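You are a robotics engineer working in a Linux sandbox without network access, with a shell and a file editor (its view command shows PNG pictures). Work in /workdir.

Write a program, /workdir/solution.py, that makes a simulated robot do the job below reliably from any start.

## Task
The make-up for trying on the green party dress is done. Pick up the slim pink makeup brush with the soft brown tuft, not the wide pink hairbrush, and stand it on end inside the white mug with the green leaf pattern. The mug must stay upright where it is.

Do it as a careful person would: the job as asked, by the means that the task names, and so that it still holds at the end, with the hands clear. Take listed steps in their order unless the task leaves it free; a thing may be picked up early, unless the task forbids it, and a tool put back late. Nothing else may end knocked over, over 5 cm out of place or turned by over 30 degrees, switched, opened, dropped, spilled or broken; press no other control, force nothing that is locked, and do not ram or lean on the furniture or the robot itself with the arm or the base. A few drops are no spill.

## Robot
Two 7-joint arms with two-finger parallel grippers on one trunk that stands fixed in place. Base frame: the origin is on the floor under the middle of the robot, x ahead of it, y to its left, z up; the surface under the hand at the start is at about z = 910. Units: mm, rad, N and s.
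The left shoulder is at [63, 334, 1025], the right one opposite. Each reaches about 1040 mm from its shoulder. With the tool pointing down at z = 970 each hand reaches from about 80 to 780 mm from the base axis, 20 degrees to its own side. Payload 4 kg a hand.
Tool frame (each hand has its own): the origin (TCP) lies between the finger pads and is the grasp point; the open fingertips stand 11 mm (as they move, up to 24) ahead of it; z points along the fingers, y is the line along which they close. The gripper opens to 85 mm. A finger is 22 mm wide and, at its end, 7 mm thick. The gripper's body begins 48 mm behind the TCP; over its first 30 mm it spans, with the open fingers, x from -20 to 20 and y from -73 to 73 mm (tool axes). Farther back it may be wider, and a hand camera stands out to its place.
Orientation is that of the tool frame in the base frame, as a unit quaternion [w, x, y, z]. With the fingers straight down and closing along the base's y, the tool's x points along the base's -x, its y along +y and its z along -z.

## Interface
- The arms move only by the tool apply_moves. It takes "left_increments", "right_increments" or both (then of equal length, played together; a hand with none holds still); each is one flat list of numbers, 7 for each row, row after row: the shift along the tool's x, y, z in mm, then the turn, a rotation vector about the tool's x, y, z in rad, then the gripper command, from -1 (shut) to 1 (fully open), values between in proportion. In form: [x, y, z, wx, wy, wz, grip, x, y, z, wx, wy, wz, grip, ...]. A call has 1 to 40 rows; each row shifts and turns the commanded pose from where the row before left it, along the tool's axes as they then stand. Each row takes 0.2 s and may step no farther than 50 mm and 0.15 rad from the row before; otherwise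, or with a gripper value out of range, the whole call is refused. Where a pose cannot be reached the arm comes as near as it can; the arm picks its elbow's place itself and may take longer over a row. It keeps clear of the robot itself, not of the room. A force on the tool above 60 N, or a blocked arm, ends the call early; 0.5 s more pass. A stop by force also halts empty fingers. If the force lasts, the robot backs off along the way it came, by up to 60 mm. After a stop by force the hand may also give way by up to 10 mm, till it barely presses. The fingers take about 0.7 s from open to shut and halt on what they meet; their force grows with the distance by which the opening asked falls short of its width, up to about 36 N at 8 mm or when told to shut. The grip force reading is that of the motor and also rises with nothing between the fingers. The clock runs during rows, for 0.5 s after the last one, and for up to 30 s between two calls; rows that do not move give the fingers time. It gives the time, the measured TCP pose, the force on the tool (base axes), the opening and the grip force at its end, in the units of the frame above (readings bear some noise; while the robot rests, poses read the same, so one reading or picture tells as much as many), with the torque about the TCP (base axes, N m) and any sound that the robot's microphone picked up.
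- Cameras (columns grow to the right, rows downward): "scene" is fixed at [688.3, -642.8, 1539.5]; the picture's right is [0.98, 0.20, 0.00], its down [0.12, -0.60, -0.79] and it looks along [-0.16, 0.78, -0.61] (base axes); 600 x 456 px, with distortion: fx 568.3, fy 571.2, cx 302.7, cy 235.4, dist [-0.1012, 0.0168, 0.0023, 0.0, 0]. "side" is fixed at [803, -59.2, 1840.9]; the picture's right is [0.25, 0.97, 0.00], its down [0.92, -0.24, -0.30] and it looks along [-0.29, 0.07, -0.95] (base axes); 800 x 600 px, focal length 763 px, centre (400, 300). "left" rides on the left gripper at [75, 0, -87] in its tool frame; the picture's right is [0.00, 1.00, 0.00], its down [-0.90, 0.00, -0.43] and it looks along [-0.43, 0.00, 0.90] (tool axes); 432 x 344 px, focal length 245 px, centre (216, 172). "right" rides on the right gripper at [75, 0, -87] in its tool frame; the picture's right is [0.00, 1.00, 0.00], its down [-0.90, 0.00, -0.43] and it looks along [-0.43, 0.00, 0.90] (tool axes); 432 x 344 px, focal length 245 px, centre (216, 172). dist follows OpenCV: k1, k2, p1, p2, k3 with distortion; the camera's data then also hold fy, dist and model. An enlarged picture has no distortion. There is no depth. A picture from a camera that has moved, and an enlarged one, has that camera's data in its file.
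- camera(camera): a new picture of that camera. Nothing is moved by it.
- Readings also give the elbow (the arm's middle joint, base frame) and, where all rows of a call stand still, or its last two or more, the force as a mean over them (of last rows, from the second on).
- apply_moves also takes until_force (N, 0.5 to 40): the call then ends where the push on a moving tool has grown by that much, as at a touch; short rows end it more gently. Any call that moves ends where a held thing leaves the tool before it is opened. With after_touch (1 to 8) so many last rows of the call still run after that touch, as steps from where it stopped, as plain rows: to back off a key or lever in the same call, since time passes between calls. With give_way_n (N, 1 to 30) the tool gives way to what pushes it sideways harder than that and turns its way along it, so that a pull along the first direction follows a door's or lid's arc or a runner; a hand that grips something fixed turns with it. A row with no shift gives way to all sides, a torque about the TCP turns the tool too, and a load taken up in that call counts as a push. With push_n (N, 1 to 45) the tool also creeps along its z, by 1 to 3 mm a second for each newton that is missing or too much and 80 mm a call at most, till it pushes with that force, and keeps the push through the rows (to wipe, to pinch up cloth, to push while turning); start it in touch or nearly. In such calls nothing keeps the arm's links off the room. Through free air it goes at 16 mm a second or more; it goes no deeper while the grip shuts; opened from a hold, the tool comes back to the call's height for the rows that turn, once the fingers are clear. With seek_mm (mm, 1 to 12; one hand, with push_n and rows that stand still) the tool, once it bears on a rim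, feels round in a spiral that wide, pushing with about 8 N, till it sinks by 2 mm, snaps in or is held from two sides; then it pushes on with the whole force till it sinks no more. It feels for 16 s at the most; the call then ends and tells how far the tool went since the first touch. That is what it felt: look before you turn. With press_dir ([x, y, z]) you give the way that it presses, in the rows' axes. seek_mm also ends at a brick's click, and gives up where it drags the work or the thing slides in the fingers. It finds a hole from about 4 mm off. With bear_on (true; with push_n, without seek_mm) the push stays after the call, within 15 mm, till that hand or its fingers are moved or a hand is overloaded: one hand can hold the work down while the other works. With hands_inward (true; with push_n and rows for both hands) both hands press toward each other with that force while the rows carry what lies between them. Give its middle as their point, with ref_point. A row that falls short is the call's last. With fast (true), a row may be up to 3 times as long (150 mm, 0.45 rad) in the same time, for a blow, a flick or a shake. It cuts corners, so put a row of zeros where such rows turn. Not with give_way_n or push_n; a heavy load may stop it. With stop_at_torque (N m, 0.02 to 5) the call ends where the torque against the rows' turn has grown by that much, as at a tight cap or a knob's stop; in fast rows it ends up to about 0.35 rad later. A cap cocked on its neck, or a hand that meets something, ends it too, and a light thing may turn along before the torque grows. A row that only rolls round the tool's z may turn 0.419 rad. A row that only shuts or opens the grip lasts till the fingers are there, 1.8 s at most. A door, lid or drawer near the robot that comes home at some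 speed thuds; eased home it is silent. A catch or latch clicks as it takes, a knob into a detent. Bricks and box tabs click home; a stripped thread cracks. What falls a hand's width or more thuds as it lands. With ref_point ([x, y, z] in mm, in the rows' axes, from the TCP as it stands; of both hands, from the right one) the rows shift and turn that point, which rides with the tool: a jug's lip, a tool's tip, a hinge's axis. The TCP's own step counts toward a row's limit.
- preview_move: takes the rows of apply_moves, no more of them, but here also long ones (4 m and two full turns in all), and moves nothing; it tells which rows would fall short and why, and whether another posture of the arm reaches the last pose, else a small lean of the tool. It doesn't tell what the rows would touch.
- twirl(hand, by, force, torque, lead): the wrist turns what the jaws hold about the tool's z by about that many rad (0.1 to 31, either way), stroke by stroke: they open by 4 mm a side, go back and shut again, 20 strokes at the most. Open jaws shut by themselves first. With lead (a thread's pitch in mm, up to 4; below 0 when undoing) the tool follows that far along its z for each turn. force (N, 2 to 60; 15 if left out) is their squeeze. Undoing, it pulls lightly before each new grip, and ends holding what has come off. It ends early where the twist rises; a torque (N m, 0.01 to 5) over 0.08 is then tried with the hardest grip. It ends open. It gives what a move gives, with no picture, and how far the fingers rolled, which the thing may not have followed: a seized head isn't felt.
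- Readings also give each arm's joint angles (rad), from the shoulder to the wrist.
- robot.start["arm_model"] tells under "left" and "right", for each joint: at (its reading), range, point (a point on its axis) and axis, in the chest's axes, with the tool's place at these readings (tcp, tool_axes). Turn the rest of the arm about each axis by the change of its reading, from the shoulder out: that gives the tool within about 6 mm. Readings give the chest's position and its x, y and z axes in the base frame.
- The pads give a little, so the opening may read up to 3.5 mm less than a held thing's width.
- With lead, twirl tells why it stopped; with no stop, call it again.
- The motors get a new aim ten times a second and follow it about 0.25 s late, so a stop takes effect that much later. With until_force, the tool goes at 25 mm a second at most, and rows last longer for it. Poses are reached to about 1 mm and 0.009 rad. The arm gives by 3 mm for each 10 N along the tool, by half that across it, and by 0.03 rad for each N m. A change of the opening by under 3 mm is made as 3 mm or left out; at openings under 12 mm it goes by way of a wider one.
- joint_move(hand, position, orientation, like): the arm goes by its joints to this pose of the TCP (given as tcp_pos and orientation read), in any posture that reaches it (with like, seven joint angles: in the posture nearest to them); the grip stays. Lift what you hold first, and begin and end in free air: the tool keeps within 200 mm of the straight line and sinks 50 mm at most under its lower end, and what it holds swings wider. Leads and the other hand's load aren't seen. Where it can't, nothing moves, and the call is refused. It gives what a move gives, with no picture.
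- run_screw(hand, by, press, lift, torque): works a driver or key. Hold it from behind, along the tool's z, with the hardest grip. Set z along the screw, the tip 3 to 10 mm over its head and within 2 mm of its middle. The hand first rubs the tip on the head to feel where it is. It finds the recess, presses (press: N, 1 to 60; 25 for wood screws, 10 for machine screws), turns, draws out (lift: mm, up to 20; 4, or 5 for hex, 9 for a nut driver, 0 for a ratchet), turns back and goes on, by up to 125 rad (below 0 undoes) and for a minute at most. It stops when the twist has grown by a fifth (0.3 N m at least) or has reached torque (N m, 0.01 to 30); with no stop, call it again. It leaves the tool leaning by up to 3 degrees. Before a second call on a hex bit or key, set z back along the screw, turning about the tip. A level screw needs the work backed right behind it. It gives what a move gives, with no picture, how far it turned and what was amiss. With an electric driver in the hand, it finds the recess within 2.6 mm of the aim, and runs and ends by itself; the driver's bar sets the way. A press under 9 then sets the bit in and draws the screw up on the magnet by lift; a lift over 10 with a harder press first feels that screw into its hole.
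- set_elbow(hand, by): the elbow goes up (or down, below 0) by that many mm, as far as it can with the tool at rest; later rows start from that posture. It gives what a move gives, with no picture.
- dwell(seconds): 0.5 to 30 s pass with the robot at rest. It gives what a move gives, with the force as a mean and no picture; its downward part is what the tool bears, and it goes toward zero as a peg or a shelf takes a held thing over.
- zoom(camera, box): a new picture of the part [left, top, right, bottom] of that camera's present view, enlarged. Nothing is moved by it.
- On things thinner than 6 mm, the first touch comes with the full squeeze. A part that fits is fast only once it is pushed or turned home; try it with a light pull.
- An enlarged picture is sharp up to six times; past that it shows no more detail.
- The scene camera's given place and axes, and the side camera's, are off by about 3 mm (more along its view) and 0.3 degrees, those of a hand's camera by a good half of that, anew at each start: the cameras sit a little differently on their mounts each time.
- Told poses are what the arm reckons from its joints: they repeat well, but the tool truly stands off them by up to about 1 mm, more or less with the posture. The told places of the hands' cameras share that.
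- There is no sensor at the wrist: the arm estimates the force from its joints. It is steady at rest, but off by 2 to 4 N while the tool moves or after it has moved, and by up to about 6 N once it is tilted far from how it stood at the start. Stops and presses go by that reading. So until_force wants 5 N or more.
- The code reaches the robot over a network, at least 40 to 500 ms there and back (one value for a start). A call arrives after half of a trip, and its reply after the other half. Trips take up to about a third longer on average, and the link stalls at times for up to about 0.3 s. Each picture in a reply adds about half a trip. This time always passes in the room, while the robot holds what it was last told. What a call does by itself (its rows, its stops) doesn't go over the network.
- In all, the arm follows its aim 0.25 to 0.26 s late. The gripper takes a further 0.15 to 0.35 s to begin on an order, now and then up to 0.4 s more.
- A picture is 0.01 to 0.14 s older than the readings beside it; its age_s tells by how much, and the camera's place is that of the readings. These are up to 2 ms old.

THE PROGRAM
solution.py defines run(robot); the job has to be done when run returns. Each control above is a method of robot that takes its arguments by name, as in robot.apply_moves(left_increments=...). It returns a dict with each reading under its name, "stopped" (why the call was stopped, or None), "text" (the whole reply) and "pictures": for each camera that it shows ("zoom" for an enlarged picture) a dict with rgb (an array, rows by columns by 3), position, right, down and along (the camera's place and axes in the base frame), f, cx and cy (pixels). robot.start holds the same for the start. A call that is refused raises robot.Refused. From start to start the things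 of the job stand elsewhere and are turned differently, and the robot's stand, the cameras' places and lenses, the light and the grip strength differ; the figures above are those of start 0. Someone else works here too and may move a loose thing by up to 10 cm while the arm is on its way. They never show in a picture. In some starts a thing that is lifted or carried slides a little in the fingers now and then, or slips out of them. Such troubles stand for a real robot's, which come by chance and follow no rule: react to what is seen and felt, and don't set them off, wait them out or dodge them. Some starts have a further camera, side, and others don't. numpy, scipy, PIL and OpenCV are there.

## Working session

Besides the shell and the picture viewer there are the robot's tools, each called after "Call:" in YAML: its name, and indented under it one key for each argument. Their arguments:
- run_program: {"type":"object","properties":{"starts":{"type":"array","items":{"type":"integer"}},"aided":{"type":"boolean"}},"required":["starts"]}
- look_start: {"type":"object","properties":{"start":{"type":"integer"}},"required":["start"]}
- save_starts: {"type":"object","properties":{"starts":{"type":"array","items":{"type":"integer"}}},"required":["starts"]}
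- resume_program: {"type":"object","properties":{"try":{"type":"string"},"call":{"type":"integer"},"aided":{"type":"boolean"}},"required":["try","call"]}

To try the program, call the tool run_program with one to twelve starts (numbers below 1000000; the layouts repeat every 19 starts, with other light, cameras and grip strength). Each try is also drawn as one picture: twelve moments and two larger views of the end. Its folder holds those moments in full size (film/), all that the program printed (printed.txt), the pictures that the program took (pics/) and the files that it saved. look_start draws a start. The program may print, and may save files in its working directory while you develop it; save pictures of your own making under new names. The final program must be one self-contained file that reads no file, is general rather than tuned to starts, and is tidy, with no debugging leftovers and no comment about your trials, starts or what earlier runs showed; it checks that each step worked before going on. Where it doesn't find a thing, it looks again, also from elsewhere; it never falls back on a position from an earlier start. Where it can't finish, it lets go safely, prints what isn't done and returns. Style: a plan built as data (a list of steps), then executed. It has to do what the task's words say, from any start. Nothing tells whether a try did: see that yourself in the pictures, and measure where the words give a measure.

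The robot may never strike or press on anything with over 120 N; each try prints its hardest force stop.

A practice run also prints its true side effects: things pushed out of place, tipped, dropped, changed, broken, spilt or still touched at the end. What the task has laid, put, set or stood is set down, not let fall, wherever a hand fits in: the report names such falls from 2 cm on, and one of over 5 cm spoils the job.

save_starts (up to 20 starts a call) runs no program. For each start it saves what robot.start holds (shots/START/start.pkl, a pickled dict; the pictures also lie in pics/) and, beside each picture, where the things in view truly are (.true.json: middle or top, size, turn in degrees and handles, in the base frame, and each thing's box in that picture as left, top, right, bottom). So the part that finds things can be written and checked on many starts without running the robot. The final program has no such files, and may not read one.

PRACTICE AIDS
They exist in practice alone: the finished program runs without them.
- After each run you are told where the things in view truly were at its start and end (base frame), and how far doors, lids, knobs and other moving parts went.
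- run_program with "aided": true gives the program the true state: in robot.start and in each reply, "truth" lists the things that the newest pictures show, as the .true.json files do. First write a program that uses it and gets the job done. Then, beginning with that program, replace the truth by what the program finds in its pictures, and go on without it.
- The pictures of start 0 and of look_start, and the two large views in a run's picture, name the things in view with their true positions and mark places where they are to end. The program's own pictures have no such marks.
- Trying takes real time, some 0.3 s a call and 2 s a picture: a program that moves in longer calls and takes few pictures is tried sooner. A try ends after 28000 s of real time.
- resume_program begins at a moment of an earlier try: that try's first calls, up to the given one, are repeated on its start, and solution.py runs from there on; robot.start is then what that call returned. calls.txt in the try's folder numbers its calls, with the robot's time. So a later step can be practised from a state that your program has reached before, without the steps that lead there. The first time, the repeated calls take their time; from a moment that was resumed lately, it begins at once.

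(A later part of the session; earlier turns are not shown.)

```bash
cd /workdir && cat build.sh && wc -l src/*.py && cat src/p0_head.py src/p1_view.py src/p1b_find.py
```

```text
cd /workdir/src
P="p0_head.py p1_view.py p1b_find.py p2_kin.py p3_rig.py p4_plan.py p5_job.py"
if [ "$1" = dev ]; then cat $P rec.py dev_tail.py > ../solution.py; else cat $P > ../solution.py; fi
python3 -m py_compile ../solution.py && wc -l ../solution.py
   23 src/dev_tail.py
   37 src/inject.py
   51 src/p0_head.py
   58 src/p1_view.py
  253 src/p1b_find.py
  134 src/p2_kin.py
  106 src/p3_rig.py
  200 src/p4_plan.py
  413 src/p5_job.py
   48 src/probe2.py
   28 src/rec.py
 1351 total
"""Stand the pink makeup brush, tuft up, in the white mug with the green leaves.

One hand takes the brush by its gold ferrule, swings it upright and lowers it until it rests on
the mug's floor. The other hand's camera watches the mug and the brush's tip meanwhile.
A hand's pose is (x, y, z, yaw, tilt): yaw is the heading of the tool's x, tilt swings the fingers
from straight down toward that heading. Lengths are in mm, angles in rad.
"""
from collections import namedtuple
from itertools import product

import cv2
import numpy as np
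from scipy.spatial.transform import Rotation
from scipy.stats import theilslopes

HANDS = ("left", "right")
OTHER = {"left": "right", "right": "left"}
UP = np.array([0.0, 0.0, 1.0])
TABLE_Z = 910.0
WORK_AREA = ((150.0, 1000.0), (-650.0, 600.0))

# The brush, measured from the tip of its handle.
HANDLE_END, FERRULE_END, BRUSH_END = 97.0, 131.0, 174.0
HANDLE_RADIUS = 6.3
LYING_TIP_Z, LYING_SLOPE = TABLE_Z + 5.0, 0.068

RIM_Z, RIM_RADIUS, MUG_FLOOR_Z = TABLE_Z + 100.0, 27.4, TABLE_Z + 6.0
BOX_HALF, BOX_TOP, BOW_TOP = 70.0, TABLE_Z + 100.0, TABLE_Z + 125.0
DISH_RADIUS, DISH_TOP = 146.0, TABLE_Z + 39.0

Brush = namedtuple("Brush", "tip axis score")
Prism = namedtuple("Prism", "centre yaw half rounding top")


def heading(angle):
    """Level unit vectors at these angles."""
    return np.stack([np.cos(angle), np.sin(angle), np.zeros_like(angle, dtype=float)], -1)


def wrap(angle):
    return (angle + np.pi) % (2 * np.pi) - np.pi


def length(vectors):
    return np.linalg.norm(vectors, axis=-1)


def unit(vectors):
    return vectors / np.maximum(length(vectors), 1e-9)[..., None]


# ---------------------------------------------------------------- seeing

class View:
    """A picture with its camera. Colours are told relative to the counter's, which undoes any cast."""

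    def __init__(self, picture, counter=None):
        self.rgb = np.asarray(picture["rgb"])
        self.place = np.array(picture["position"], float)
        self.axes = np.array([picture["right"], picture["down"], picture["along"]], float)
        self.focal = np.array([picture["f"], picture.get("fy", picture["f"])])
        self.middle = np.array([picture["cx"], picture["cy"]])
        self.lens = np.array(picture.get("dist", np.zeros(5)), float)
        red, green, blue = np.moveaxis(np.log(cv2.GaussianBlur(self.rgb.astype("f4"), (0, 0), 0.6) + 8), -1, 0)
        tones = np.dstack([red - green, blue - green, (red + green + blue) / 3])
        self.counter = self.counter_tone(tones) if counter is None else counter
        self.tones = tones - self.counter

    def counter_tone(self, tones):
        rows, columns = np.mgrid[:tones.shape[0]:4, :tones.shape[1]:4].reshape(2, -1)
        tones = tones[rows, columns]
        greyish = (np.abs(tones[:, :2]).max(-1) < 0.45) & (tones[:, 2] > np.log(62))
        chosen = greyish & in_work_area(self.onto(np.c_[columns, rows], TABLE_Z * UP, UP))
        return np.median(tones[chosen] if chosen.sum() > 200 else tones, axis=0)

    def onto(self, cells, origin, normal):
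        """Where the rays through picture cells (column, row) meet a plane."""
        flat = (cells + 0.5 - self.middle) / self.focal
        flat = cv2.undistortPoints(flat[:, None], np.eye(3), self.lens)[:, 0]
        rays = np.c_[flat, np.ones(len(flat))] @ self.axes
        depth = (origin - self.place) @ normal / (rays @ normal + 1e-9)
        return self.place + rays * np.where(depth > 0, depth, 1e6)[:, None]

    def project(self, points):
        """Pixels of these points, and which of them lie in the picture."""
        local = (points - self.place) @ self.axes.T
        x, y = np.moveaxis(local[..., :2] / np.maximum(local[..., 2:], 1.0), -1, 0)
        k1, k2, p1, p2, k3 = self.lens
        r2 = np.minimum(x * x + y * y, 1.5)
        gain = 1 + r2 * (k1 + r2 * (k2 + r2 * k3))
        pixels = self.middle + self.focal * np.stack([x * gain + 2 * p1 * x * y + p2 * (r2 + 2 * x * x),
                                                      y * gain + 2 * p2 * x * y + p1 * (r2 + 2 * y * y)], -1)
        return pixels, (local[..., 2] > 20) & (pixels > 1).all(-1) & (pixels < np.array(self.rgb.shape[1::-1]) - 1).all(-1)

    def sample(self, points, image=None):
        """Tones (redness, blueness, brightness) or another image at points; NaN out of view."""
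        pixels, seen = self.project(points)
        pixels = np.where(seen[..., None], pixels - 0.5, 0).astype("f4").reshape(-1, points.shape[-2], 2)
        image = self.tones if image is None else image.astype("f4")
        values = cv2.remap(image, pixels, None, cv2.INTER_LINEAR).reshape(seen.shape + image.shape[2:])
        values[~seen] = np.nan
        return values


def in_work_area(points):
    (near, far), (right, left) = WORK_AREA
    return (points[..., 0] > near) & (points[..., 0] < far) & (points[..., 1] > right) & (points[..., 1] < left)


def level_grid(area, step, z):
    """Points of a level plane over ((x0, x1), (y0, y1)), rows along x."""
    x, y = np.meshgrid(*(np.arange(low, high + step / 2, step) for low, high in area), indexing="ij")
    return np.dstack([x, y, np.full(x.shape, z)])


def blobs(mask, least):
    """The cells (column, row) of each connected part of a mask with at least so many."""
    count, labels, stats, _ = cv2.connectedComponentsWithStats(mask.astype("u1"))
    return [np.argwhere(labels == k)[:, ::-1] for k in range(1, count) if stats[k, cv2.CC_STAT_AREA] >= least]


def pinkness(tones):
    red, blue, bright = np.moveaxis(np.nan_to_num(tones), -1, 0)
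    fits = (red > -0.02) & (red < 0.42 + blue) & (bright > -0.8)
    return np.where(fits, np.minimum(red + blue, 3.5 * blue), 0)


def is_gold(tones):
    return (tones[..., 1] < -0.12) & (tones[..., 0] > -0.1) & (tones[..., 0] < 0.4)


def is_brown(tones):
    return (tones[..., 2] < -0.3) & (tones[..., 0] > 0.03) & (tones[..., 0] < 0.45)


def is_leaf(tones):
    return (tones[..., 0] < -0.12) & (tones[..., 1] < -0.25) & (tones[..., 2] > -1.1)


def pink_bars(view, origin, normal):
    """The two ends of each slim pink bar, taken to lie in this plane."""
    pink = pinkness(view.tones)
    for cells in blobs(cv2.morphologyEx((pink > 0.15).astype("u1"), cv2.MORPH_CLOSE, np.ones((3, 3))), 12):
        strength = pink[cells[:, 1], cells[:, 0]]
        points = view.onto(cells[strength > 0.5 * np.percentile(strength, 80)], origin, normal)
        if len(points) < 8:
            continue
        middle = points.mean(0)
        along, across, _ = np.linalg.svd(points - middle, full_matrices=False)[2]
        stations, sight = (points - middle) @ along, unit(middle - view.place)
        foreshortening = abs(np.cross(unit(np.cross(along, sight)), along) @ normal)
        if 35 < np.ptp(stations) < 125 and np.std((points - middle) @ across) * foreshortening < 5.5:
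            line = middle + np.arange(stations.min() - 4, stations.max() + 4, 0.5)[:, None] * along
            profile = pinkness(view.sample(line))
            inside = line[profile > 0.45 * np.percentile(profile, 70)]
            if len(inside) > 50:
                yield inside[0], inside[-1]


def facing(view, point, axis):
    """The way from a point on the brush's axis to the side that the camera sees."""
    sight = view.place - point
    return unit(sight - (sight * axis).sum(-1, keepdims=True) * axis)


def head_match(view, tip, axis):
    """How well a gold ferrule and a brown tuft show where this brush would have them, 0 to 1."""
    tip, axis = tip[..., None, :], axis[..., None, :]
    out = facing(view, tip + FERRULE_END * axis, axis)
    shares = []
    for test, stations, radius in ((is_gold, (102, 106, 110, 114, 118), 7), (is_brown, (142, 149, 156, 163), 10)):
        along, aside = np.array(list(product(stations, (-0.5, 0, 0.5)))).T[..., None]
        points = tip + along * axis + radius * (out + aside * np.cross(out, axis))
        shares.append(test(view.sample(points)).mean(-1))
    return np.sqrt(shares[0] * shares[1])


def lying_brush(view):
    """The makeup brush on the counter: a slim pink handle, then gold, then a brown tuft."""
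    def at_height(point, z):
        return view.place + (point - view.place) * (z - view.place[2]) / (point[2] - view.place[2])

    found, neck_z = [], LYING_TIP_Z + LYING_SLOPE * HANDLE_END
    for ends in pink_bars(view, (LYING_TIP_Z + neck_z) / 2 * UP, UP):
        for tip, neck in (ends, ends[::-1]):
            out = HANDLE_RADIUS * facing(view, neck, unit(neck - tip))
            tip, neck = at_height(tip, LYING_TIP_Z), at_height(neck, neck_z + out[2]) - out
            shown, axis = length(neck - tip), unit(unit((neck - tip) * [1, 1, 0]) + LYING_SLOPE * UP)
            tip = neck - HANDLE_END * axis
            score = head_match(view, tip, axis) * np.exp(-((shown - HANDLE_END) / 60) ** 2)
            if score > 0.3 and shown < 1.2 * HANDLE_END and in_work_area(neck):
                found.append(Brush(tip, axis, score))
    return max(found, key=lambda brush: brush.score, default=None)


def handle_share(view, brush):
    """The part of the handle's line that shows pink, allowing a few mm to either side."""
    along, aside = np.mgrid[12:72:4.0, -4:5:2.0][..., None]
    points = brush.tip + along * brush.axis + aside * unit(np.cross(brush.axis, UP))
    seen = view.project(points)[1].all(-1)
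    return (pinkness(view.sample(points)).max(-1) > 0.15)[seen].mean() if seen.any() else 0.0


def beside_fingers(view, brush):
    """The brush seen from close above, where only its place sideways shows well; None if it is gone."""
    sideways, neck = unit(np.cross(brush.axis, UP)), brush.tip + HANDLE_END * brush.axis
    for ends in pink_bars(view, brush.tip, np.cross(sideways, brush.axis)):
        first, last = sorted(ends, key=lambda end: end @ brush.axis)
        axis = unit(last - first)
        if axis @ brush.axis > 0.97 and length(np.cross(neck - first, axis)) < 12 and abs((neck - last) @ axis) < 25:
            return Brush(first + ((neck - first) @ axis - HANDLE_END) * axis, axis, brush.score)
    return None


def held_brush(view, place, frame, expected):
    """The brush in a hand, in that hand's axes: a slim pink bar in the plane midway between the fingers."""
    if abs(unit(view.place - place) @ frame[:, 1]) < 0.36:
        return None
    sideways = np.cross(expected.axis, [0, 1, 0])
    along, aside = np.mgrid[-50:105, -85:86][..., None]
    plane = expected.tip + along * expected.axis + aside * sideways
    tones = view.sample(place + plane @ frame.T)
    pink = cv2.morphologyEx((pinkness(tones) > 0.13).astype("u1"), cv2.MORPH_OPEN, np.ones((3, 3)))
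    for cells in sorted(blobs(cv2.morphologyEx(pink, cv2.MORPH_TOPHAT, np.ones((1, 30))), 300), key=len, reverse=True):
        rows = np.unique(cells[:, 1])
        slope, offset = theilslopes([cells[cells[:, 1] == row, 0].mean() for row in rows], rows)[:2]
        end = rows[0] + 3
        tip, axis = plane[end, 0] + (offset + slope * end) * sideways, unit(expected.axis + slope * sideways)
        beyond = view.sample(place + (tip - np.arange(7, 14)[:, None] * axis) @ frame.T)
        ends_here = np.isfinite(beyond).all() and pinkness(beyond).mean() < 0.1
        through_pads = length(np.cross(tip - [0, 0, 12], axis)) < 22
        if len(rows) > 35 and ends_here and through_pads and 75 < length(tip) < 175:
            return Brush(tip, axis, expected.score)
    return None


def standing_brush(view, mug):
    """How well the picture shows the brush's head standing out of the mug, 0 to 1."""
    poses = [(np.array([*mug, MUG_FLOOR_Z]) + foot * way, way, lean)
             for way in heading(np.arange(0, 6.28, 0.2)) for foot, lean in
             ((-20, 0.38), (-10, 0.3), (0, 0.2), (9, 0.1), (0, 0.05))]
    tips, ways, leans = (np.array(column) for column in zip(*poses))
    axes = np.sin(leans)[:, None] * ways + np.cos(leans)[:, None] * UP
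    return float(head_match(view, tips, axes).max())


def ring_response(image, radius, measure):
    """For each cell, the mean round a circle of measure(inside, on, outside), radii in cells."""
    border = int(max(radius)) + 1
    padded, total = np.pad(image, border, constant_values=np.nan), 0
    ways = heading(np.linspace(0, 2 * np.pi, 60, endpoint=False))[:, :2]
    for way in ways:
        corners = np.rint(border + np.outer(radius, way)).astype(int)
        total += np.nan_to_num(measure(*(padded[i:i + len(image), j:j + image.shape[1]] for i, j in corners)))
    return total / len(ways)


def mug_rim(view, near, reach):
    """The middle of the mug's rim, a thin bright ring, near a place, and how clear it is."""
    def ridge(inside, on, outside):
        return np.clip(np.minimum(on - inside, on - outside), -0.1, 0.1) / 0.2 + \
            (np.clip(on - inside, -0.2, 0.2) + np.clip(on - outside, -0.2, 0.2)) / 0.8

    grid = level_grid([(at - reach - 33, at + reach + 33) for at in near], 1.0, RIM_Z)
    response = ring_response(view.sample(grid)[..., 2], RIM_RADIUS + np.array([-4, 0, 4]), ridge)
    best = np.unravel_index(response.argmax(), response.shape)
    return grid[best][:2], float(response[best])


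def leaf_share(view, mug):
    """The part of the mug's near wall that shows green leaves."""
    toward = np.arctan2(*(view.place[:2] - mug)[::-1])
    wall = [[*mug, z] + 26 * heading(toward + a) for z in np.arange(928, 1000, 5.0) for a in np.linspace(-1, 1, 11)]
    return float(is_leaf(view.sample(np.array(wall))).mean())


def leaf_mug(view):
    """The middle of the mug with green leaves under a bright rim, and how clear it is."""
    found = []
    for cells in sorted(blobs(cv2.dilate(is_leaf(view.tones).astype("u1"), np.ones((7, 7))), 110), key=len)[-4:]:
        spot = np.median(view.onto(cells, (TABLE_Z + 55) * UP, UP), axis=0)
        if in_work_area(spot):
            mug, clear = mug_rim(view, spot[:2] + 25 * unit(spot - view.place)[:2], 55)
            if clear > 0.25 and leaf_share(view, mug) > 0.04:
                found.append((mug, clear))
    return max(found, key=lambda mug: mug[1], default=None)


def mug_handle(views, mug):
    """The heading of the mug's dark green handle, or None where the pictures leave it open."""
    angles = np.arange(0, 2 * np.pi, np.pi / 36)
    bow = np.array([(40, 84), (49, 84), (57, 79), (62, 70), (61, 58), (55, 46), (47, 35), (38, 27)])
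    points = np.array([*mug, TABLE_Z]) + heading(angles)[:, None] * bow[:, :1] + UP * bow[:, 1:]
    votes = 0
    for view in views:
        size = int(view.focal[0] * 16 / length(view.place - [*mug, RIM_Z])) | 1
        thin = cv2.morphologyEx(view.tones[..., 0] + 0.2 * view.tones[..., 2], cv2.MORPH_BLACKHAT, np.ones((size, size)))
        sight = points - view.place
        passing = np.min([length(view.place[:2] + sight[..., :2] * (z - view.place[2]) / sight[..., 2:] - mug)
                          for z in np.linspace(TABLE_Z, RIM_Z, 11)], axis=0)
        shown = np.clip((view.sample(points, thin) - 0.05) / 0.1, 0, 1)
        votes += np.where(passing > 33, np.nan_to_num(shown), 0).mean(-1)
    best = votes.argmax()
    rival = votes[np.abs(wrap(angles - angles[best])) > 0.7].max()
    return angles[best] if votes[best] > 1.6 * rival + 0.15 else None


def gift_box(views):
    """The red gift box and its bow as prisms: it stands where red shows at its foot and its top."""
    step, footprint = 4.0, 0
    for view in views:
        red = (view.tones[..., 0] > 0.4) & (view.tones[..., 1] > -0.2) & (view.tones[..., 1] < 0.6 * view.tones[..., 0] - 0.1)
        shape = np.zeros(red.shape, "u1")
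        for cells in blobs(cv2.morphologyEx(red.astype("u1"), cv2.MORPH_CLOSE, np.ones((15, 15))), 400):
            cv2.fillConvexPoly(shape, cv2.convexHull(cells.astype("i4")), 1)
        layers = [view.sample(level_grid(WORK_AREA, step, z), shape) for z in (TABLE_Z + 8, BOX_TOP - 5)]
        footprint = footprint + (np.minimum(*layers) > 0.5)
    footprint, fits, grid = np.sqrt(footprint).astype("f4"), [], level_grid(WORK_AREA, step, 0)
    kernel_cells = level_grid([(-104, 104)] * 2, step, 0)
    for yaw in np.arange(0, np.pi / 2, np.pi / 60):
        off = np.maximum(np.abs(kernel_cells @ heading(yaw)), np.abs(kernel_cells @ heading(yaw + np.pi / 2)))
        kernel = np.clip((BOX_HALF - off) / 12, 0, 1)
        response = cv2.filter2D(footprint, -1, kernel / kernel.sum(), borderType=cv2.BORDER_CONSTANT)
        fits.append((response.max(), yaw, grid[np.unravel_index(response.argmax(), response.shape)][:2]))
    cover, yaw, centre = max(fits, key=lambda fit: fit[0])
    if cover < 0.15:
        return []
    doubt = 3.0 if cover > 1.0 else 20.0
    return [Prism(centre, yaw, (BOX_HALF, BOX_HALF), doubt, BOX_TOP), Prism(centre, 0, (0, 0), 45 + doubt, BOW_TOP)]


def steel_dish(views):
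    """The wide steel dish as a prism, found by the sharp edge of its rim."""
    def edge(inside, on, outside):
        return np.clip((on - np.minimum(inside, outside)) / 0.25, 0, 1)

    step, response = 4.0, 0
    grid = level_grid([(low - 150, high + 150) for low, high in WORK_AREA], step, DISH_TOP)
    for view in views:
        contrast = cv2.morphologyEx(view.tones[..., 2], cv2.MORPH_GRADIENT, np.ones((3, 3)))
        response += ring_response(view.sample(grid, contrast), (DISH_RADIUS + np.array([-20, 0, 14])) / step, edge)
    best = np.unravel_index(response.argmax(), response.shape)
    return [Prism(grid[best][:2], 0, (0, 0), DISH_RADIUS + 4, DISH_TOP)] if response[best] > 0.6 else []


def bare_counter(views):
    """A test that tells whether all of some points lie on counter that shows plain and smooth."""
    step = 4.0
    grid = level_grid(WORK_AREA, step, TABLE_Z)
    bare = np.zeros(grid.shape[:2], bool)
    for view in views:
        tones = np.nan_to_num(view.sample(grid), nan=-3.0)
        smooth = cv2.morphologyEx(tones[..., 2], cv2.MORPH_GRADIENT, np.ones((3, 3))) < 0.3
        bare |= smooth & (np.abs(tones) < (0.14, 0.2, 0.6)).all(-1)

    def holds(points):
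        rows, columns = ((points[:, :2] - grid[0, 0, :2]) / step).astype(int).T
        return in_work_area(points).all() and bare[rows, columns].all()

    return holds
```

```bash
cd /workdir && cat src/p2_kin.py src/p3_rig.py src/p4_plan.py
```

```text
# ---------------------------------------------------------------- arms and room

CAMERA_AT = np.array([75.0, 0.0, -87.0])
CAMERA_PITCH = 0.445
FINGER_REACH, FINGER_HALF_WIDTH = 24.0, 11.0
ELBOW_UP = [0.5, 0.0, 0.0, 1.4, 0.1, 1.5, 2.6]
TRUNK = [Prism(np.array([0.0, 0.0]), 0, (0, 0), 45, 2000), Prism(np.array([0.0, 0.0]), 0, (135, 450), 0, TABLE_Z),
         Prism(np.array([62.0, 332.0]), 0, (0, 0), 60, 1090), Prism(np.array([62.0, -332.0]), 0, (0, 0), 60, 1090)]


def tool_frame(pose):
    """The tool's axes, as columns, for poses of shape (..., 5)."""
    ahead, tilt = heading(pose[..., 3]), pose[..., 4:5]
    x = np.cos(tilt) * ahead + np.sin(tilt) * UP
    z = np.sin(tilt) * ahead - np.cos(tilt) * UP
    return np.stack([x, np.cross(z, x), z], -1)


def between(waypoints, counts):
    """Poses along straight legs through waypoints (..., n, 5), so many to each leg."""
    legs = []
    for leg, count in enumerate(counts):
        share = np.arange(1, count + 1)[:, None] / count
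        start, end = waypoints[..., leg:leg + 1, :], waypoints[..., leg + 1:leg + 2, :]
        legs.append(start + share * (end - start))
    return np.concatenate(legs, -2)


def hand_balls(opening):
    """Balls (x, y, z, radius) in tool axes that fill the hand, its camera and its wrist."""
    pad, tip = opening / 2, FINGER_REACH - 13.0 * (opening / 85.0) ** 2
    finger = [(5, pad + 3, tip - 7, 7), (4, pad + 4, tip - 20, 9), (3, pad + 8, tip - 34, 11),
              (4, pad + 20, tip - 48, 14), (5, 46 + 0.14 * opening, -66, 17)]
    balls = [(sx * x, sy * y, z, r) for x, y, z, r in finger for sx in (1, -1) for sy in (1, -1)]
    balls += [(0, 0, z, 47) for z in (-100, -140, -180, -230, -290)]
    balls += [(76, 0, -90, 25), (-52, 0, -100, 30), (72, 24, -180, 32), (72, -24, -180, 32)]
    return np.array(balls, float)


def brush_balls(brush):
    """Balls that fill the brush, in the axes that it is given in."""
    stations = [(5, 6), (25, 7), (45, 7), (65, 7), (85, 7), (115, 10), (142, 17), (160, 22)]
    return np.array([[*(brush.tip + s * brush.axis), r] for s, r in stations])


def carried(balls, poses):
    """Balls given in tool axes, in the base frame at each of these poses."""
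    centres = poses[..., None, :3] + balls[:, :3] @ np.swapaxes(tool_frame(poses), -1, -2)
    return np.concatenate([centres, np.broadcast_to(balls[:, 3:], centres.shape[:-1] + (1,))], -1)


def gap_to_things(balls, prisms):
    """The least gap between a set of balls (..., n, 4) and upright rounded prisms."""
    least = np.full(balls.shape[:-1], np.inf)
    for prism in prisms:
        c, s = np.cos(prism.yaw), np.sin(prism.yaw)
        off = np.abs((balls[..., :2] - prism.centre) @ np.array([[c, -s], [s, c]])) - prism.half
        beside = length(np.maximum(off, 0)) + np.minimum(off.max(-1), 0) - prism.rounding
        above = balls[..., 2] - prism.top
        gap = np.hypot(np.maximum(beside, 0), np.maximum(above, 0))
        least = np.minimum(least, gap + np.minimum(np.maximum(beside, above), 0))
    return (least - balls[..., 3]).min(-1)


def gap_to_balls(balls, others):
    """The least gap between a set of balls (..., n, 4) and the balls others (m, 4)."""
    a, b = balls[..., :3], others[:, :3]
    square = (a * a).sum(-1)[..., None] - 2 * a @ b.T + (b * b).sum(-1)
    return ((np.sqrt(np.maximum(square, 0)) - others[:, 3]).min(-1) - balls[..., 3]).min(-1)


class Arm:
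    """One arm's kinematics, worked out for many postures at once."""

    def __init__(self, start, hand):
        model, chest = start["arm_model"][hand], np.array(start["chest axes"], float)
        self.rest = np.array(model["at"])
        self.low, self.high = np.array(model["range"]).T
        self.points = start["chest position"] + np.array(model["point"]) @ chest
        self.axes = np.array(model["axis"]) @ chest
        self.axes /= length(self.axes)[:, None]
        self.tcp = start["chest position"] + np.array(model["tcp"]) @ chest
        self.tool = Rotation.from_matrix((np.array(model["tool_axes"]) @ chest).T).as_matrix()

    def forward(self, joints):
        """TCP, tool frame, and each joint's point and axis, for joints of shape (..., 7)."""
        turn, shift, points, axes = np.eye(3), np.zeros(joints.shape[:-1] + (3,)), [], []
        for k, (point, axis) in enumerate(zip(self.points, self.axes)):
            points.append(turn @ point + shift)
            axes.append(np.broadcast_to(turn @ axis, shift.shape))
            angle, skew = (joints[..., k] - self.rest[k])[..., None, None], np.cross(np.eye(3), axis)
            turn = turn @ (np.eye(3) + np.sin(angle) * skew + (1 - np.cos(angle)) * (skew @ skew))
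            shift = points[-1] - turn @ point
        return turn @ self.tcp + shift, turn @ self.tool, np.stack(points, -2), np.stack(axes, -2)

    def follow(self, joints, paths):
        """Postures along paths (n, k, 5), and each path's least room to a joint's end.

        The room is negative where the arm cannot follow.
        """
        joints = np.broadcast_to(joints, (len(paths), 7)).copy()
        postures, room, lever = [], np.full(len(paths), np.inf), 300.0
        middle, span = (self.low + self.high) / 2, (self.high - self.low) / 2
        for poses in np.swapaxes(paths, 0, 1):
            wanted = tool_frame(poses)
            for round_ in range(5):
                tcp, frame, points, axes = self.forward(joints)
                twist = 0.5 * np.cross(frame, wanted, axis=-2).sum(-1)
                error = np.concatenate([(poses[:, :3] - tcp) / lever, twist], -1)
                if round_ == 4:
                    break
                jacobian = np.concatenate([np.cross(axes, tcp[:, None] - points) / lever, axes], -1)
                normal = np.swapaxes(jacobian, 1, 2) @ jacobian + 1e-3 * np.eye(6)
                ease = -0.15 * ((joints - middle) / span) ** 7 * (round_ == 0)
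                rest = error - np.einsum("nj,nje->ne", ease, jacobian)
                step = ease + (jacobian @ np.linalg.solve(normal, rest[..., None]))[..., 0]
                joints = np.clip(joints + np.clip(step, -0.5, 0.5), self.low, self.high)
            ends = np.minimum(joints - self.low, self.high - joints)
            ends[:, 3] = np.minimum(ends[:, 3], joints[:, 3] - 0.3)
            room = np.minimum(room, np.where(length(error) < 0.015, ends.min(-1), -1.0))
            postures.append(joints)
        return np.stack(postures, 1), room

    def balls(self, joints):
        """Balls that fill the arm and its hand in these postures."""
        tcp, frame, points, _ = self.forward(joints)
        shoulder, elbow, wrist = (points[..., k, :] for k in (1, 3, 5))
        parts = [(shoulder + t * (elbow - shoulder), 58) for t in (0, 0.25, 0.5, 0.75, 1)]
        parts += [(elbow + t * (wrist - elbow), 58) for t in (0.25, 0.5, 0.75, 1)]
        parts += [(tcp + frame @ np.array([x, 0.0, z]), r) for x, z, r in
                  ((0, -240, 52), (30, -175, 82), (15, -90, 85), (0, -25, 66))]
        return np.stack([np.concatenate([p, np.full(p.shape[:-1] + (1,), r)], -1) for p, r in parts], -2)


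# ---------------------------------------------------------------- driving the robot

class Setback(Exception):
    """A step did not work. back is the step to go on with, weight the patience that this costs."""

    def __init__(self, why, back="survey", weight=1):
        super().__init__(why)
        self.back, self.weight = back, weight


class Rig:
    """The robot with its latest readings."""

    def __init__(self, robot):
        self.robot, self.reading = robot, robot.start
        self.arms = {hand: Arm(robot.start, hand) for hand in HANDS}
        self.grips, self.yaws = dict.fromkeys(HANDS, 1.0), dict.fromkeys(HANDS, 0.0)

    def frame(self, hand):
        return Rotation.from_quat(np.roll(self.reading[hand + "_orientation"], -1)).as_matrix()

    def pose(self, hand):
        """The hand's pose; its yaw runs on from the one last asked for, without wrapping."""
        _, y, z = self.frame(hand).T
        yaw = self.yaws[hand] + wrap(np.arctan2(y[0], -y[1]) - self.yaws[hand])
        return np.array([*self.reading[hand + "_tcp_pos"], yaw, np.arctan2(z @ heading(yaw), -z[2])])

    def joints(self, hand):
        return np.array(self.reading[hand + "_joint angles"], float)

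    def balls(self, hand):
        return self.arms[hand].balls(self.joints(hand))

    def width(self, hand):
        return self.reading[hand + "_gripper_width"]

    def legs(self, hand, waypoints, stride, swing):
        """Poses from the present one through the waypoints, in steps of at most this size."""
        waypoints = np.vstack([self.pose(hand), waypoints])
        change = np.diff(waypoints, axis=0)
        counts = np.maximum(length(change[:, :3]) / stride, length(change[:, 3:]) / swing)
        return between(waypoints, np.maximum(np.ceil(counts), 1).astype(int))

    def rows(self, hand, poses):
        place, frame, rows = self.pose(hand)[:3], self.frame(hand), []
        for pose, then in zip(poses, tool_frame(poses)):
            turn = Rotation.from_matrix(frame.T @ then).as_rotvec()
            rows += [*(frame.T @ (pose[:3] - place)), *turn, self.grips[hand]]
            place, frame = pose[:3], then
        return {hand + "_increments": [float(value) for value in rows]}

    def reaches(self, hand, waypoints):
        """Whether the robot itself finds every pose on this way in reach."""
        try:
            reply = self.robot.preview_move(**self.rows(hand, self.legs(hand, waypoints, 200.0, 0.55)))
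        except self.robot.Refused:
            return False
        return "fall short" not in reply["text"]

    def move(self, hand, waypoints, stride=40.0, swing=0.12, **options):
        """Go through the waypoints; tells whether the hand arrived."""
        poses = self.legs(hand, waypoints, stride, swing)
        for part in np.array_split(poses, -(-len(poses) // 40)):
            self.reading = self.robot.apply_moves(**self.rows(hand, part), **options)
            self.yaws[hand] = part[-1, 3]
            miss = self.pose(hand) - part[-1]
            if self.reading["stopped"] or length(miss[:3]) > 6 or length(miss[3:]) > 0.05:
                return False
        return True

    def shift(self, hand, by, **options):
        return self.move(hand, self.pose(hand) + [*by, 0, 0], **options)

    def unwind(self, hand, pose):
        """Rise, and go to a pose by the joints with the elbow up; tells whether the robot would."""
        if self.pose(hand)[2] < pose[2] - 80:
            self.move(hand, at_least(self.pose(hand), pose[2] - 60))
        orientation = np.roll(Rotation.from_matrix(tool_frame(pose)).as_quat(), 1)
        try:
            self.reading = self.robot.joint_move(hand=hand, position=pose[:3].tolist(),
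                                                 orientation=orientation.tolist(), like=ELBOW_UP)
        except self.robot.Refused:
            return False
        return not self.reading["stopped"]

    def open_to(self, hand, opening):
        self.grips[hand] = opening / 42.5 - 1
        self.reading = self.robot.apply_moves(**{hand + "_increments": ([0.0] * 6 + [self.grips[hand]]) * 3})

    def look(self, camera):
        return View(self.robot.camera(camera=camera)["pictures"][camera])

    def look_closer(self, camera, view, points):
        """An enlarged picture of the part of the camera's view that holds these points."""
        size = np.array(view.rgb.shape[1::-1])
        pixels = np.clip(view.project(points)[0], 0, size)
        low, high = pixels.min(0), pixels.max(0)
        share = ((high - low) / size).max()
        if share > 0.85 or (high - low).min() < 2:
            return view
        half = max(share, 0.18) / 2 * size
        middle = np.clip((low + high) / 2, half, size - half)
        box = [int(value) for value in (*(middle - half), *(middle + half))]
        return View(self.robot.zoom(camera=camera, box=box)["pictures"]["zoom"], view.counter)


# ---------------------------------------------------------------- planning

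GRASP_OPENING, HELD_OPENING, RELEASE_OPENING = 44.0, 21.0, 60.0
FERRULE_STATION = 118.0     # far enough up that the fingers stay above the rim
FINGER_GAP = 3.0            # between the fingertips and the counter at the grasp
TRAVEL_Z = TABLE_Z + 190.0
STAGE_TIP_Z = RIM_Z + 40.0
LEAN, FOOT_OFFSET = 0.11, -5.0   # so that the brush, let go, settles away from the hand

# station: mm from the tip; side: 1 with the camera toward the tip; slant: fingers toward the tip
Grasp = namedtuple("Grasp", "hand station side slant")
Route = namedtuple("Route", "cost waypoints poses postures")
Choice = namedtuple("Choice", "cost grasp pick carry held")

STANDING_GRASPS = [Grasp(hand, FERRULE_STATION, side, slant)
                   for hand, side, slant in product(HANDS, (1, -1), (0.5, 0.33, 0.15, 0.0))]
MOVING_GRASPS = [Grasp(*choice) for choice in product(HANDS, (FERRULE_STATION, 82.0, 62.0, 42.0), (1, -1), (-0.45, -0.2, 0.0, 0.3))]

# Poses of the left hand; the right hand's are their mirror images.
LOOKOUTS = ((400, 190, 1230, np.pi, -0.35), (330, 170, 1200, np.pi, 0.05), (560, 170, 1180, np.pi, -0.4),
            (400, 400, 1200, np.pi + 0.3, -0.25), (500, 160, 1150, np.pi, 0.0))
PARKING = ((400, 450, 1250, np.pi + 0.3, -0.25), (250, 680, 1250, np.pi + 1.0, -0.25))


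def mirrored(poses, hand):
    return np.array(poses, float) * ([1, 1, 1, 1, 1] if hand == "left" else [1, -1, 1, -1, 1])


def shortfall(value, wanted):
    return np.maximum(1 - value / wanted, 0)


def at_least(poses, z):
    return np.concatenate([poses[..., :2], np.maximum(poses[..., 2:3], z), poses[..., 3:]], -1)


def with_windings(poses, now):
    """Each pose three times: turned to from the present yaw the short way and both long ways."""
    poses = np.repeat(np.atleast_2d(poses), 3, axis=0)
    poses[:, 3] = now[3] + wrap(poses[:, 3] - now[3]) + np.resize([0, 2 * np.pi, -2 * np.pi], len(poses))
    return poses


def grasp_pose(brush, grasp):
    """The hand's pose with the pads at the grasp's station and the fingertips just off the counter."""
    toward_camera = -grasp.side * brush.axis
    pose = np.array([0, 0, 0, np.arctan2(toward_camera[1], toward_camera[0]), grasp.side * grasp.slant])
    point, cos = brush.tip + grasp.station * brush.axis, np.cos(grasp.slant)
    z = TABLE_Z + FINGER_GAP + FINGER_REACH * cos + FINGER_HALF_WIDTH * abs(np.sin(grasp.slant))
    pose[:3] = point - tool_frame(pose)[:, 2] * (z - point[2]) / cos
    return pose


def in_hand(brush, pose):
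    """The brush in the axes of a hand that shuts on it at this pose."""
    frame, flat = tool_frame(pose), np.array([1.0, 0.0, 1.0])
    return Brush((brush.tip - pose[:3]) @ frame * flat, unit(brush.axis @ frame * flat), brush.score)


def holding_pose(held, tip, yaw, lean):
    """The hand's pose that puts the held brush's tip there, leaning so far toward the heading yaw."""
    pose = np.array([0, 0, 0, yaw, np.arctan2(held.axis[0], -held.axis[2]) - lean])
    pose[:3] = tip - tool_frame(pose) @ held.tip
    return pose


def upright_pose(held, mug, yaw, tip_z):
    away = np.sign(held.axis[0])
    return holding_pose(held, np.array([*mug, tip_z]) + away * FOOT_OFFSET * heading(yaw), yaw, away * LEAN)


def standing_goals(held, mug, yaws):
    """For each heading: the poses over the mug, down in it, and drawn back."""
    goals = []
    for yaw in yaws:
        down = upright_pose(held, mug, yaw, MUG_FLOOR_Z)
        goals.append([upright_pose(held, mug, yaw, STAGE_TIP_Z), down, drawn_back(down)])
    return np.array(goals)


def drawn_back(poses, distance=110):
    return np.concatenate([poses[..., :3] - distance * tool_frame(poses)[..., 2], poses[..., 3:]], -1)


def laying_goals(held, spots, now):
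    """For each place of the brush: the poses over it, down on the counter, and raised again."""
    goals, side = [], np.sign(held.axis[0])
    for spot in spots:
        yaw = now[3] + wrap(np.arctan2(side * spot.axis[1], side * spot.axis[0]) - now[3])
        down = holding_pose(held, spot.tip, yaw, side * np.arccos(spot.axis[2]))
        goals.append([down + [0, 0, 60, 0, 0], down, down + [0, 0, 90, 0, 0]])
    return np.array(goals)


def ranked(usable, costs, *parts):
    return [Route(costs[k], *(part[k] for part in parts)) for k in np.argsort(costs) if usable[k]]


def joint_travel(joints, postures):
    return np.abs(np.diff(postures, axis=1, prepend=np.broadcast_to(joints, postures[:, :1].shape))).sum((1, 2))


def pick_routes(rig, grasp, brush, things):
    """Ways from the present pose: up, over the brush, close above it, and down around it."""
    now, joints = rig.pose(grasp.hand), rig.joints(grasp.hand)
    down = with_windings(grasp_pose(brush, grasp), now)
    over = np.vstack([at_least(down, TRAVEL_Z) * [1, 1, 1, 1, 0.3], drawn_back(down, 160)])
    down = np.vstack([down, down])
    raised = np.broadcast_to(at_least(now, TRAVEL_Z), down.shape)
    waypoints = np.stack([np.broadcast_to(now, down.shape), raised, over, down + [0, 0, 33, 0, 0], down], 1)
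    paths = between(waypoints, (1, 12, 5, 2))
    gap = gap_to_things(carried(hand_balls(GRASP_OPENING), paths), things).min(-1)
    if gap.max() < 5:
        return []
    postures, room = rig.arms[grasp.hand].follow(joints, paths)
    costs = (1.5 * shortfall(room, 0.45) + 2.5 * shortfall(gap, 35) + 0.03 * joint_travel(joints, postures)
             + 0.8 * np.abs(over[:, 4]))
    return ranked((room > 0.06) & (gap >= 5), costs, waypoints[:, 1:], paths, postures)


def loaded_arm(arm, held, poses, postures):
    """Balls that fill the arm and the brush in its hand."""
    return np.concatenate([arm.balls(postures), carried(brush_balls(held), poses)], -2)


def carry_routes(arm, joints, now, held, goals, things, other_arm=None):
    """Ways with the brush in hand: up to one of a few heights, then through a goal's three poses."""
    lifted = np.repeat([at_least(now, TABLE_Z + height) for height in (100, 150, 210, 270)], len(goals), axis=0)
    goals = np.tile(goals, (4, 1, 1))
    waypoints = np.concatenate([np.broadcast_to(now, lifted.shape)[:, None], lifted[:, None], goals], 1)
    paths = between(waypoints, (2, 12, 3, 2))
    hand = hand_balls(HELD_OPENING)
    moving = carried(np.vstack([hand, brush_balls(held)]), paths[:, 1:14])
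    gap = np.minimum(gap_to_things(moving, things), (moving[..., 2] - moving[..., 3]).min(-1) - TABLE_Z).min(-1)
    behind_fingers = carried(hand[hand[:, 2] < -40], paths[:, 14:])
    gap = np.minimum(gap, gap_to_things(behind_fingers, things).min(-1))
    postures, room = arm.follow(joints, paths)
    usable = (room > 0.06) & (gap > 12)
    if other_arm is not None:
        usable &= gap_to_balls(loaded_arm(arm, held, paths, postures), other_arm).min(-1) > 10
    costs = (1.5 * shortfall(room, 0.45) + 2 * shortfall(gap, 35) + 0.1 * joint_travel(joints, postures)
             + 0.003 * (lifted[:, 2] - TABLE_Z) + 0.4 * shortfall(np.abs(postures[:, 13:17, 5]).min(-1), 0.25))
    by_height = np.where(usable, costs, np.inf).reshape(4, -1)
    return ranked(usable & (by_height == by_height.min(0)).ravel(), costs, waypoints[:, 1:], paths, postures)


def free_routes(rig, hand, goals, things, goal_costs=0.0, keep_off=None):
    """Ways of an empty hand to any of these poses; it ends well clear of the balls keep_off."""
    now, joints, arm = rig.pose(hand), rig.joints(hand), rig.arms[hand]
    goals = with_windings(goals, now)
    costs = np.repeat(np.broadcast_to(goal_costs, len(goals) // 3), 3)
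    wrist_allows = np.abs(joints[6] - (arm.axes[6] @ arm.tool[:, 2]) * (goals[:, 3] - now[3])) < 4.2
    goals, costs = goals[wrist_allows], costs[wrist_allows]
    waypoints = np.stack(np.broadcast_arrays(now, at_least(now, TRAVEL_Z), goals), 1)
    paths = between(waypoints, (1, 11))
    postures, room = arm.follow(joints, paths)
    gap = gap_to_things(carried(hand_balls(85.0), paths), things).min(-1)
    other_arm = rig.balls(OTHER[hand])
    passing = gap_to_balls(arm.balls(postures[:, 1:]), other_arm).min(-1)
    usable = (room > 0.02) & (gap > 20) & (passing > min(0, gap_to_balls(rig.balls(hand), other_arm) - 5))
    ends = np.minimum(postures[:, -1] - arm.low, arm.high - postures[:, -1]).min(-1)
    costs = costs + shortfall(ends, 0.4) + shortfall(room, 0.2) + 0.08 * joint_travel(joints, postures)
    if keep_off is not None:
        apart = np.zeros(len(goals))
        apart[usable] = gap_to_balls(arm.balls(postures[usable, -1]), keep_off)
        usable &= apart > 25
        costs += 2 * shortfall(apart, 110)
    return ranked(usable, costs, waypoints[:, 1:], paths, postures)


def watching_poses(hand, mug, holder_yaw):
    """Poses whose camera sees the mug across the plane in which the brush is held, and their costs.

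    The dearest ones only keep the hand out of the way.
    """
    bearing, dip, distance, turn = np.array(list(product(
        np.arange(0, 6.28, np.pi / 9), (0.65, 0.85, 1.05), (290, 400), (0, 0.7, -0.7, 2.4, -2.4, np.pi)))).T
    across = np.cos(dip) * np.abs(np.sin(bearing - holder_yaw))
    camera = np.array([*mug, RIM_Z + 35]) - distance[:, None] * (np.cos(dip)[:, None] * heading(bearing) - np.outer(np.sin(dip), UP))
    tilt = np.arctan2(np.cos(dip) * np.cos(turn), np.sin(dip)) + CAMERA_PITCH - 0.15
    poses = np.column_stack([camera, bearing + turn, tilt])
    poses[:, :3] -= tool_frame(poses) @ CAMERA_AT
    costs = 3 * shortfall(across, 0.65) + distance / 600 + 0.3 * np.abs(np.sin(turn))
    return np.vstack([poses[across > 0.38], mirrored(PARKING, hand)]), np.append(costs[across > 0.38], [5.0] * len(PARKING))


def free_spots(views, brush, things):
    """Places for the brush on bare counter with room for the hand, the nearest first."""
    spots, own, is_bare = [], np.arctan2(brush.axis[1], brush.axis[0]), bare_counter(views)
    along, aside, _ = level_grid(((-15, BRUSH_END + 10), (-35, 35)), 7.0, 0).reshape(-1, 3).T
    for x, y, turn in product(range(320, 661, 34), range(-300, 421, 40), (0, 0.6, -0.6, 1.2, -1.2, 1.8, -1.8)):
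        ahead, ferrule = heading(np.array(own + turn)), np.array([x, y, LYING_TIP_Z])
        spot = Brush(ferrule - FERRULE_STATION * ahead, unit(ahead + LYING_SLOPE * UP), 1.0)
        room = gap_to_things(brush_balls(spot), things)
        if room > 60 and is_bare(spot.tip + np.outer(along, ahead) + np.outer(aside, np.cross(UP, ahead))):
            way = length(ferrule[:2] - (brush.tip + FERRULE_STATION * brush.axis)[:2])
            spots.append((way / 300 + abs(x - 480) / 200 + 0.2 * abs(turn) + 2 * shortfall(room, 130), spot))
    return [spot for _, spot in sorted(spots, key=lambda pair: pair[0])]
```

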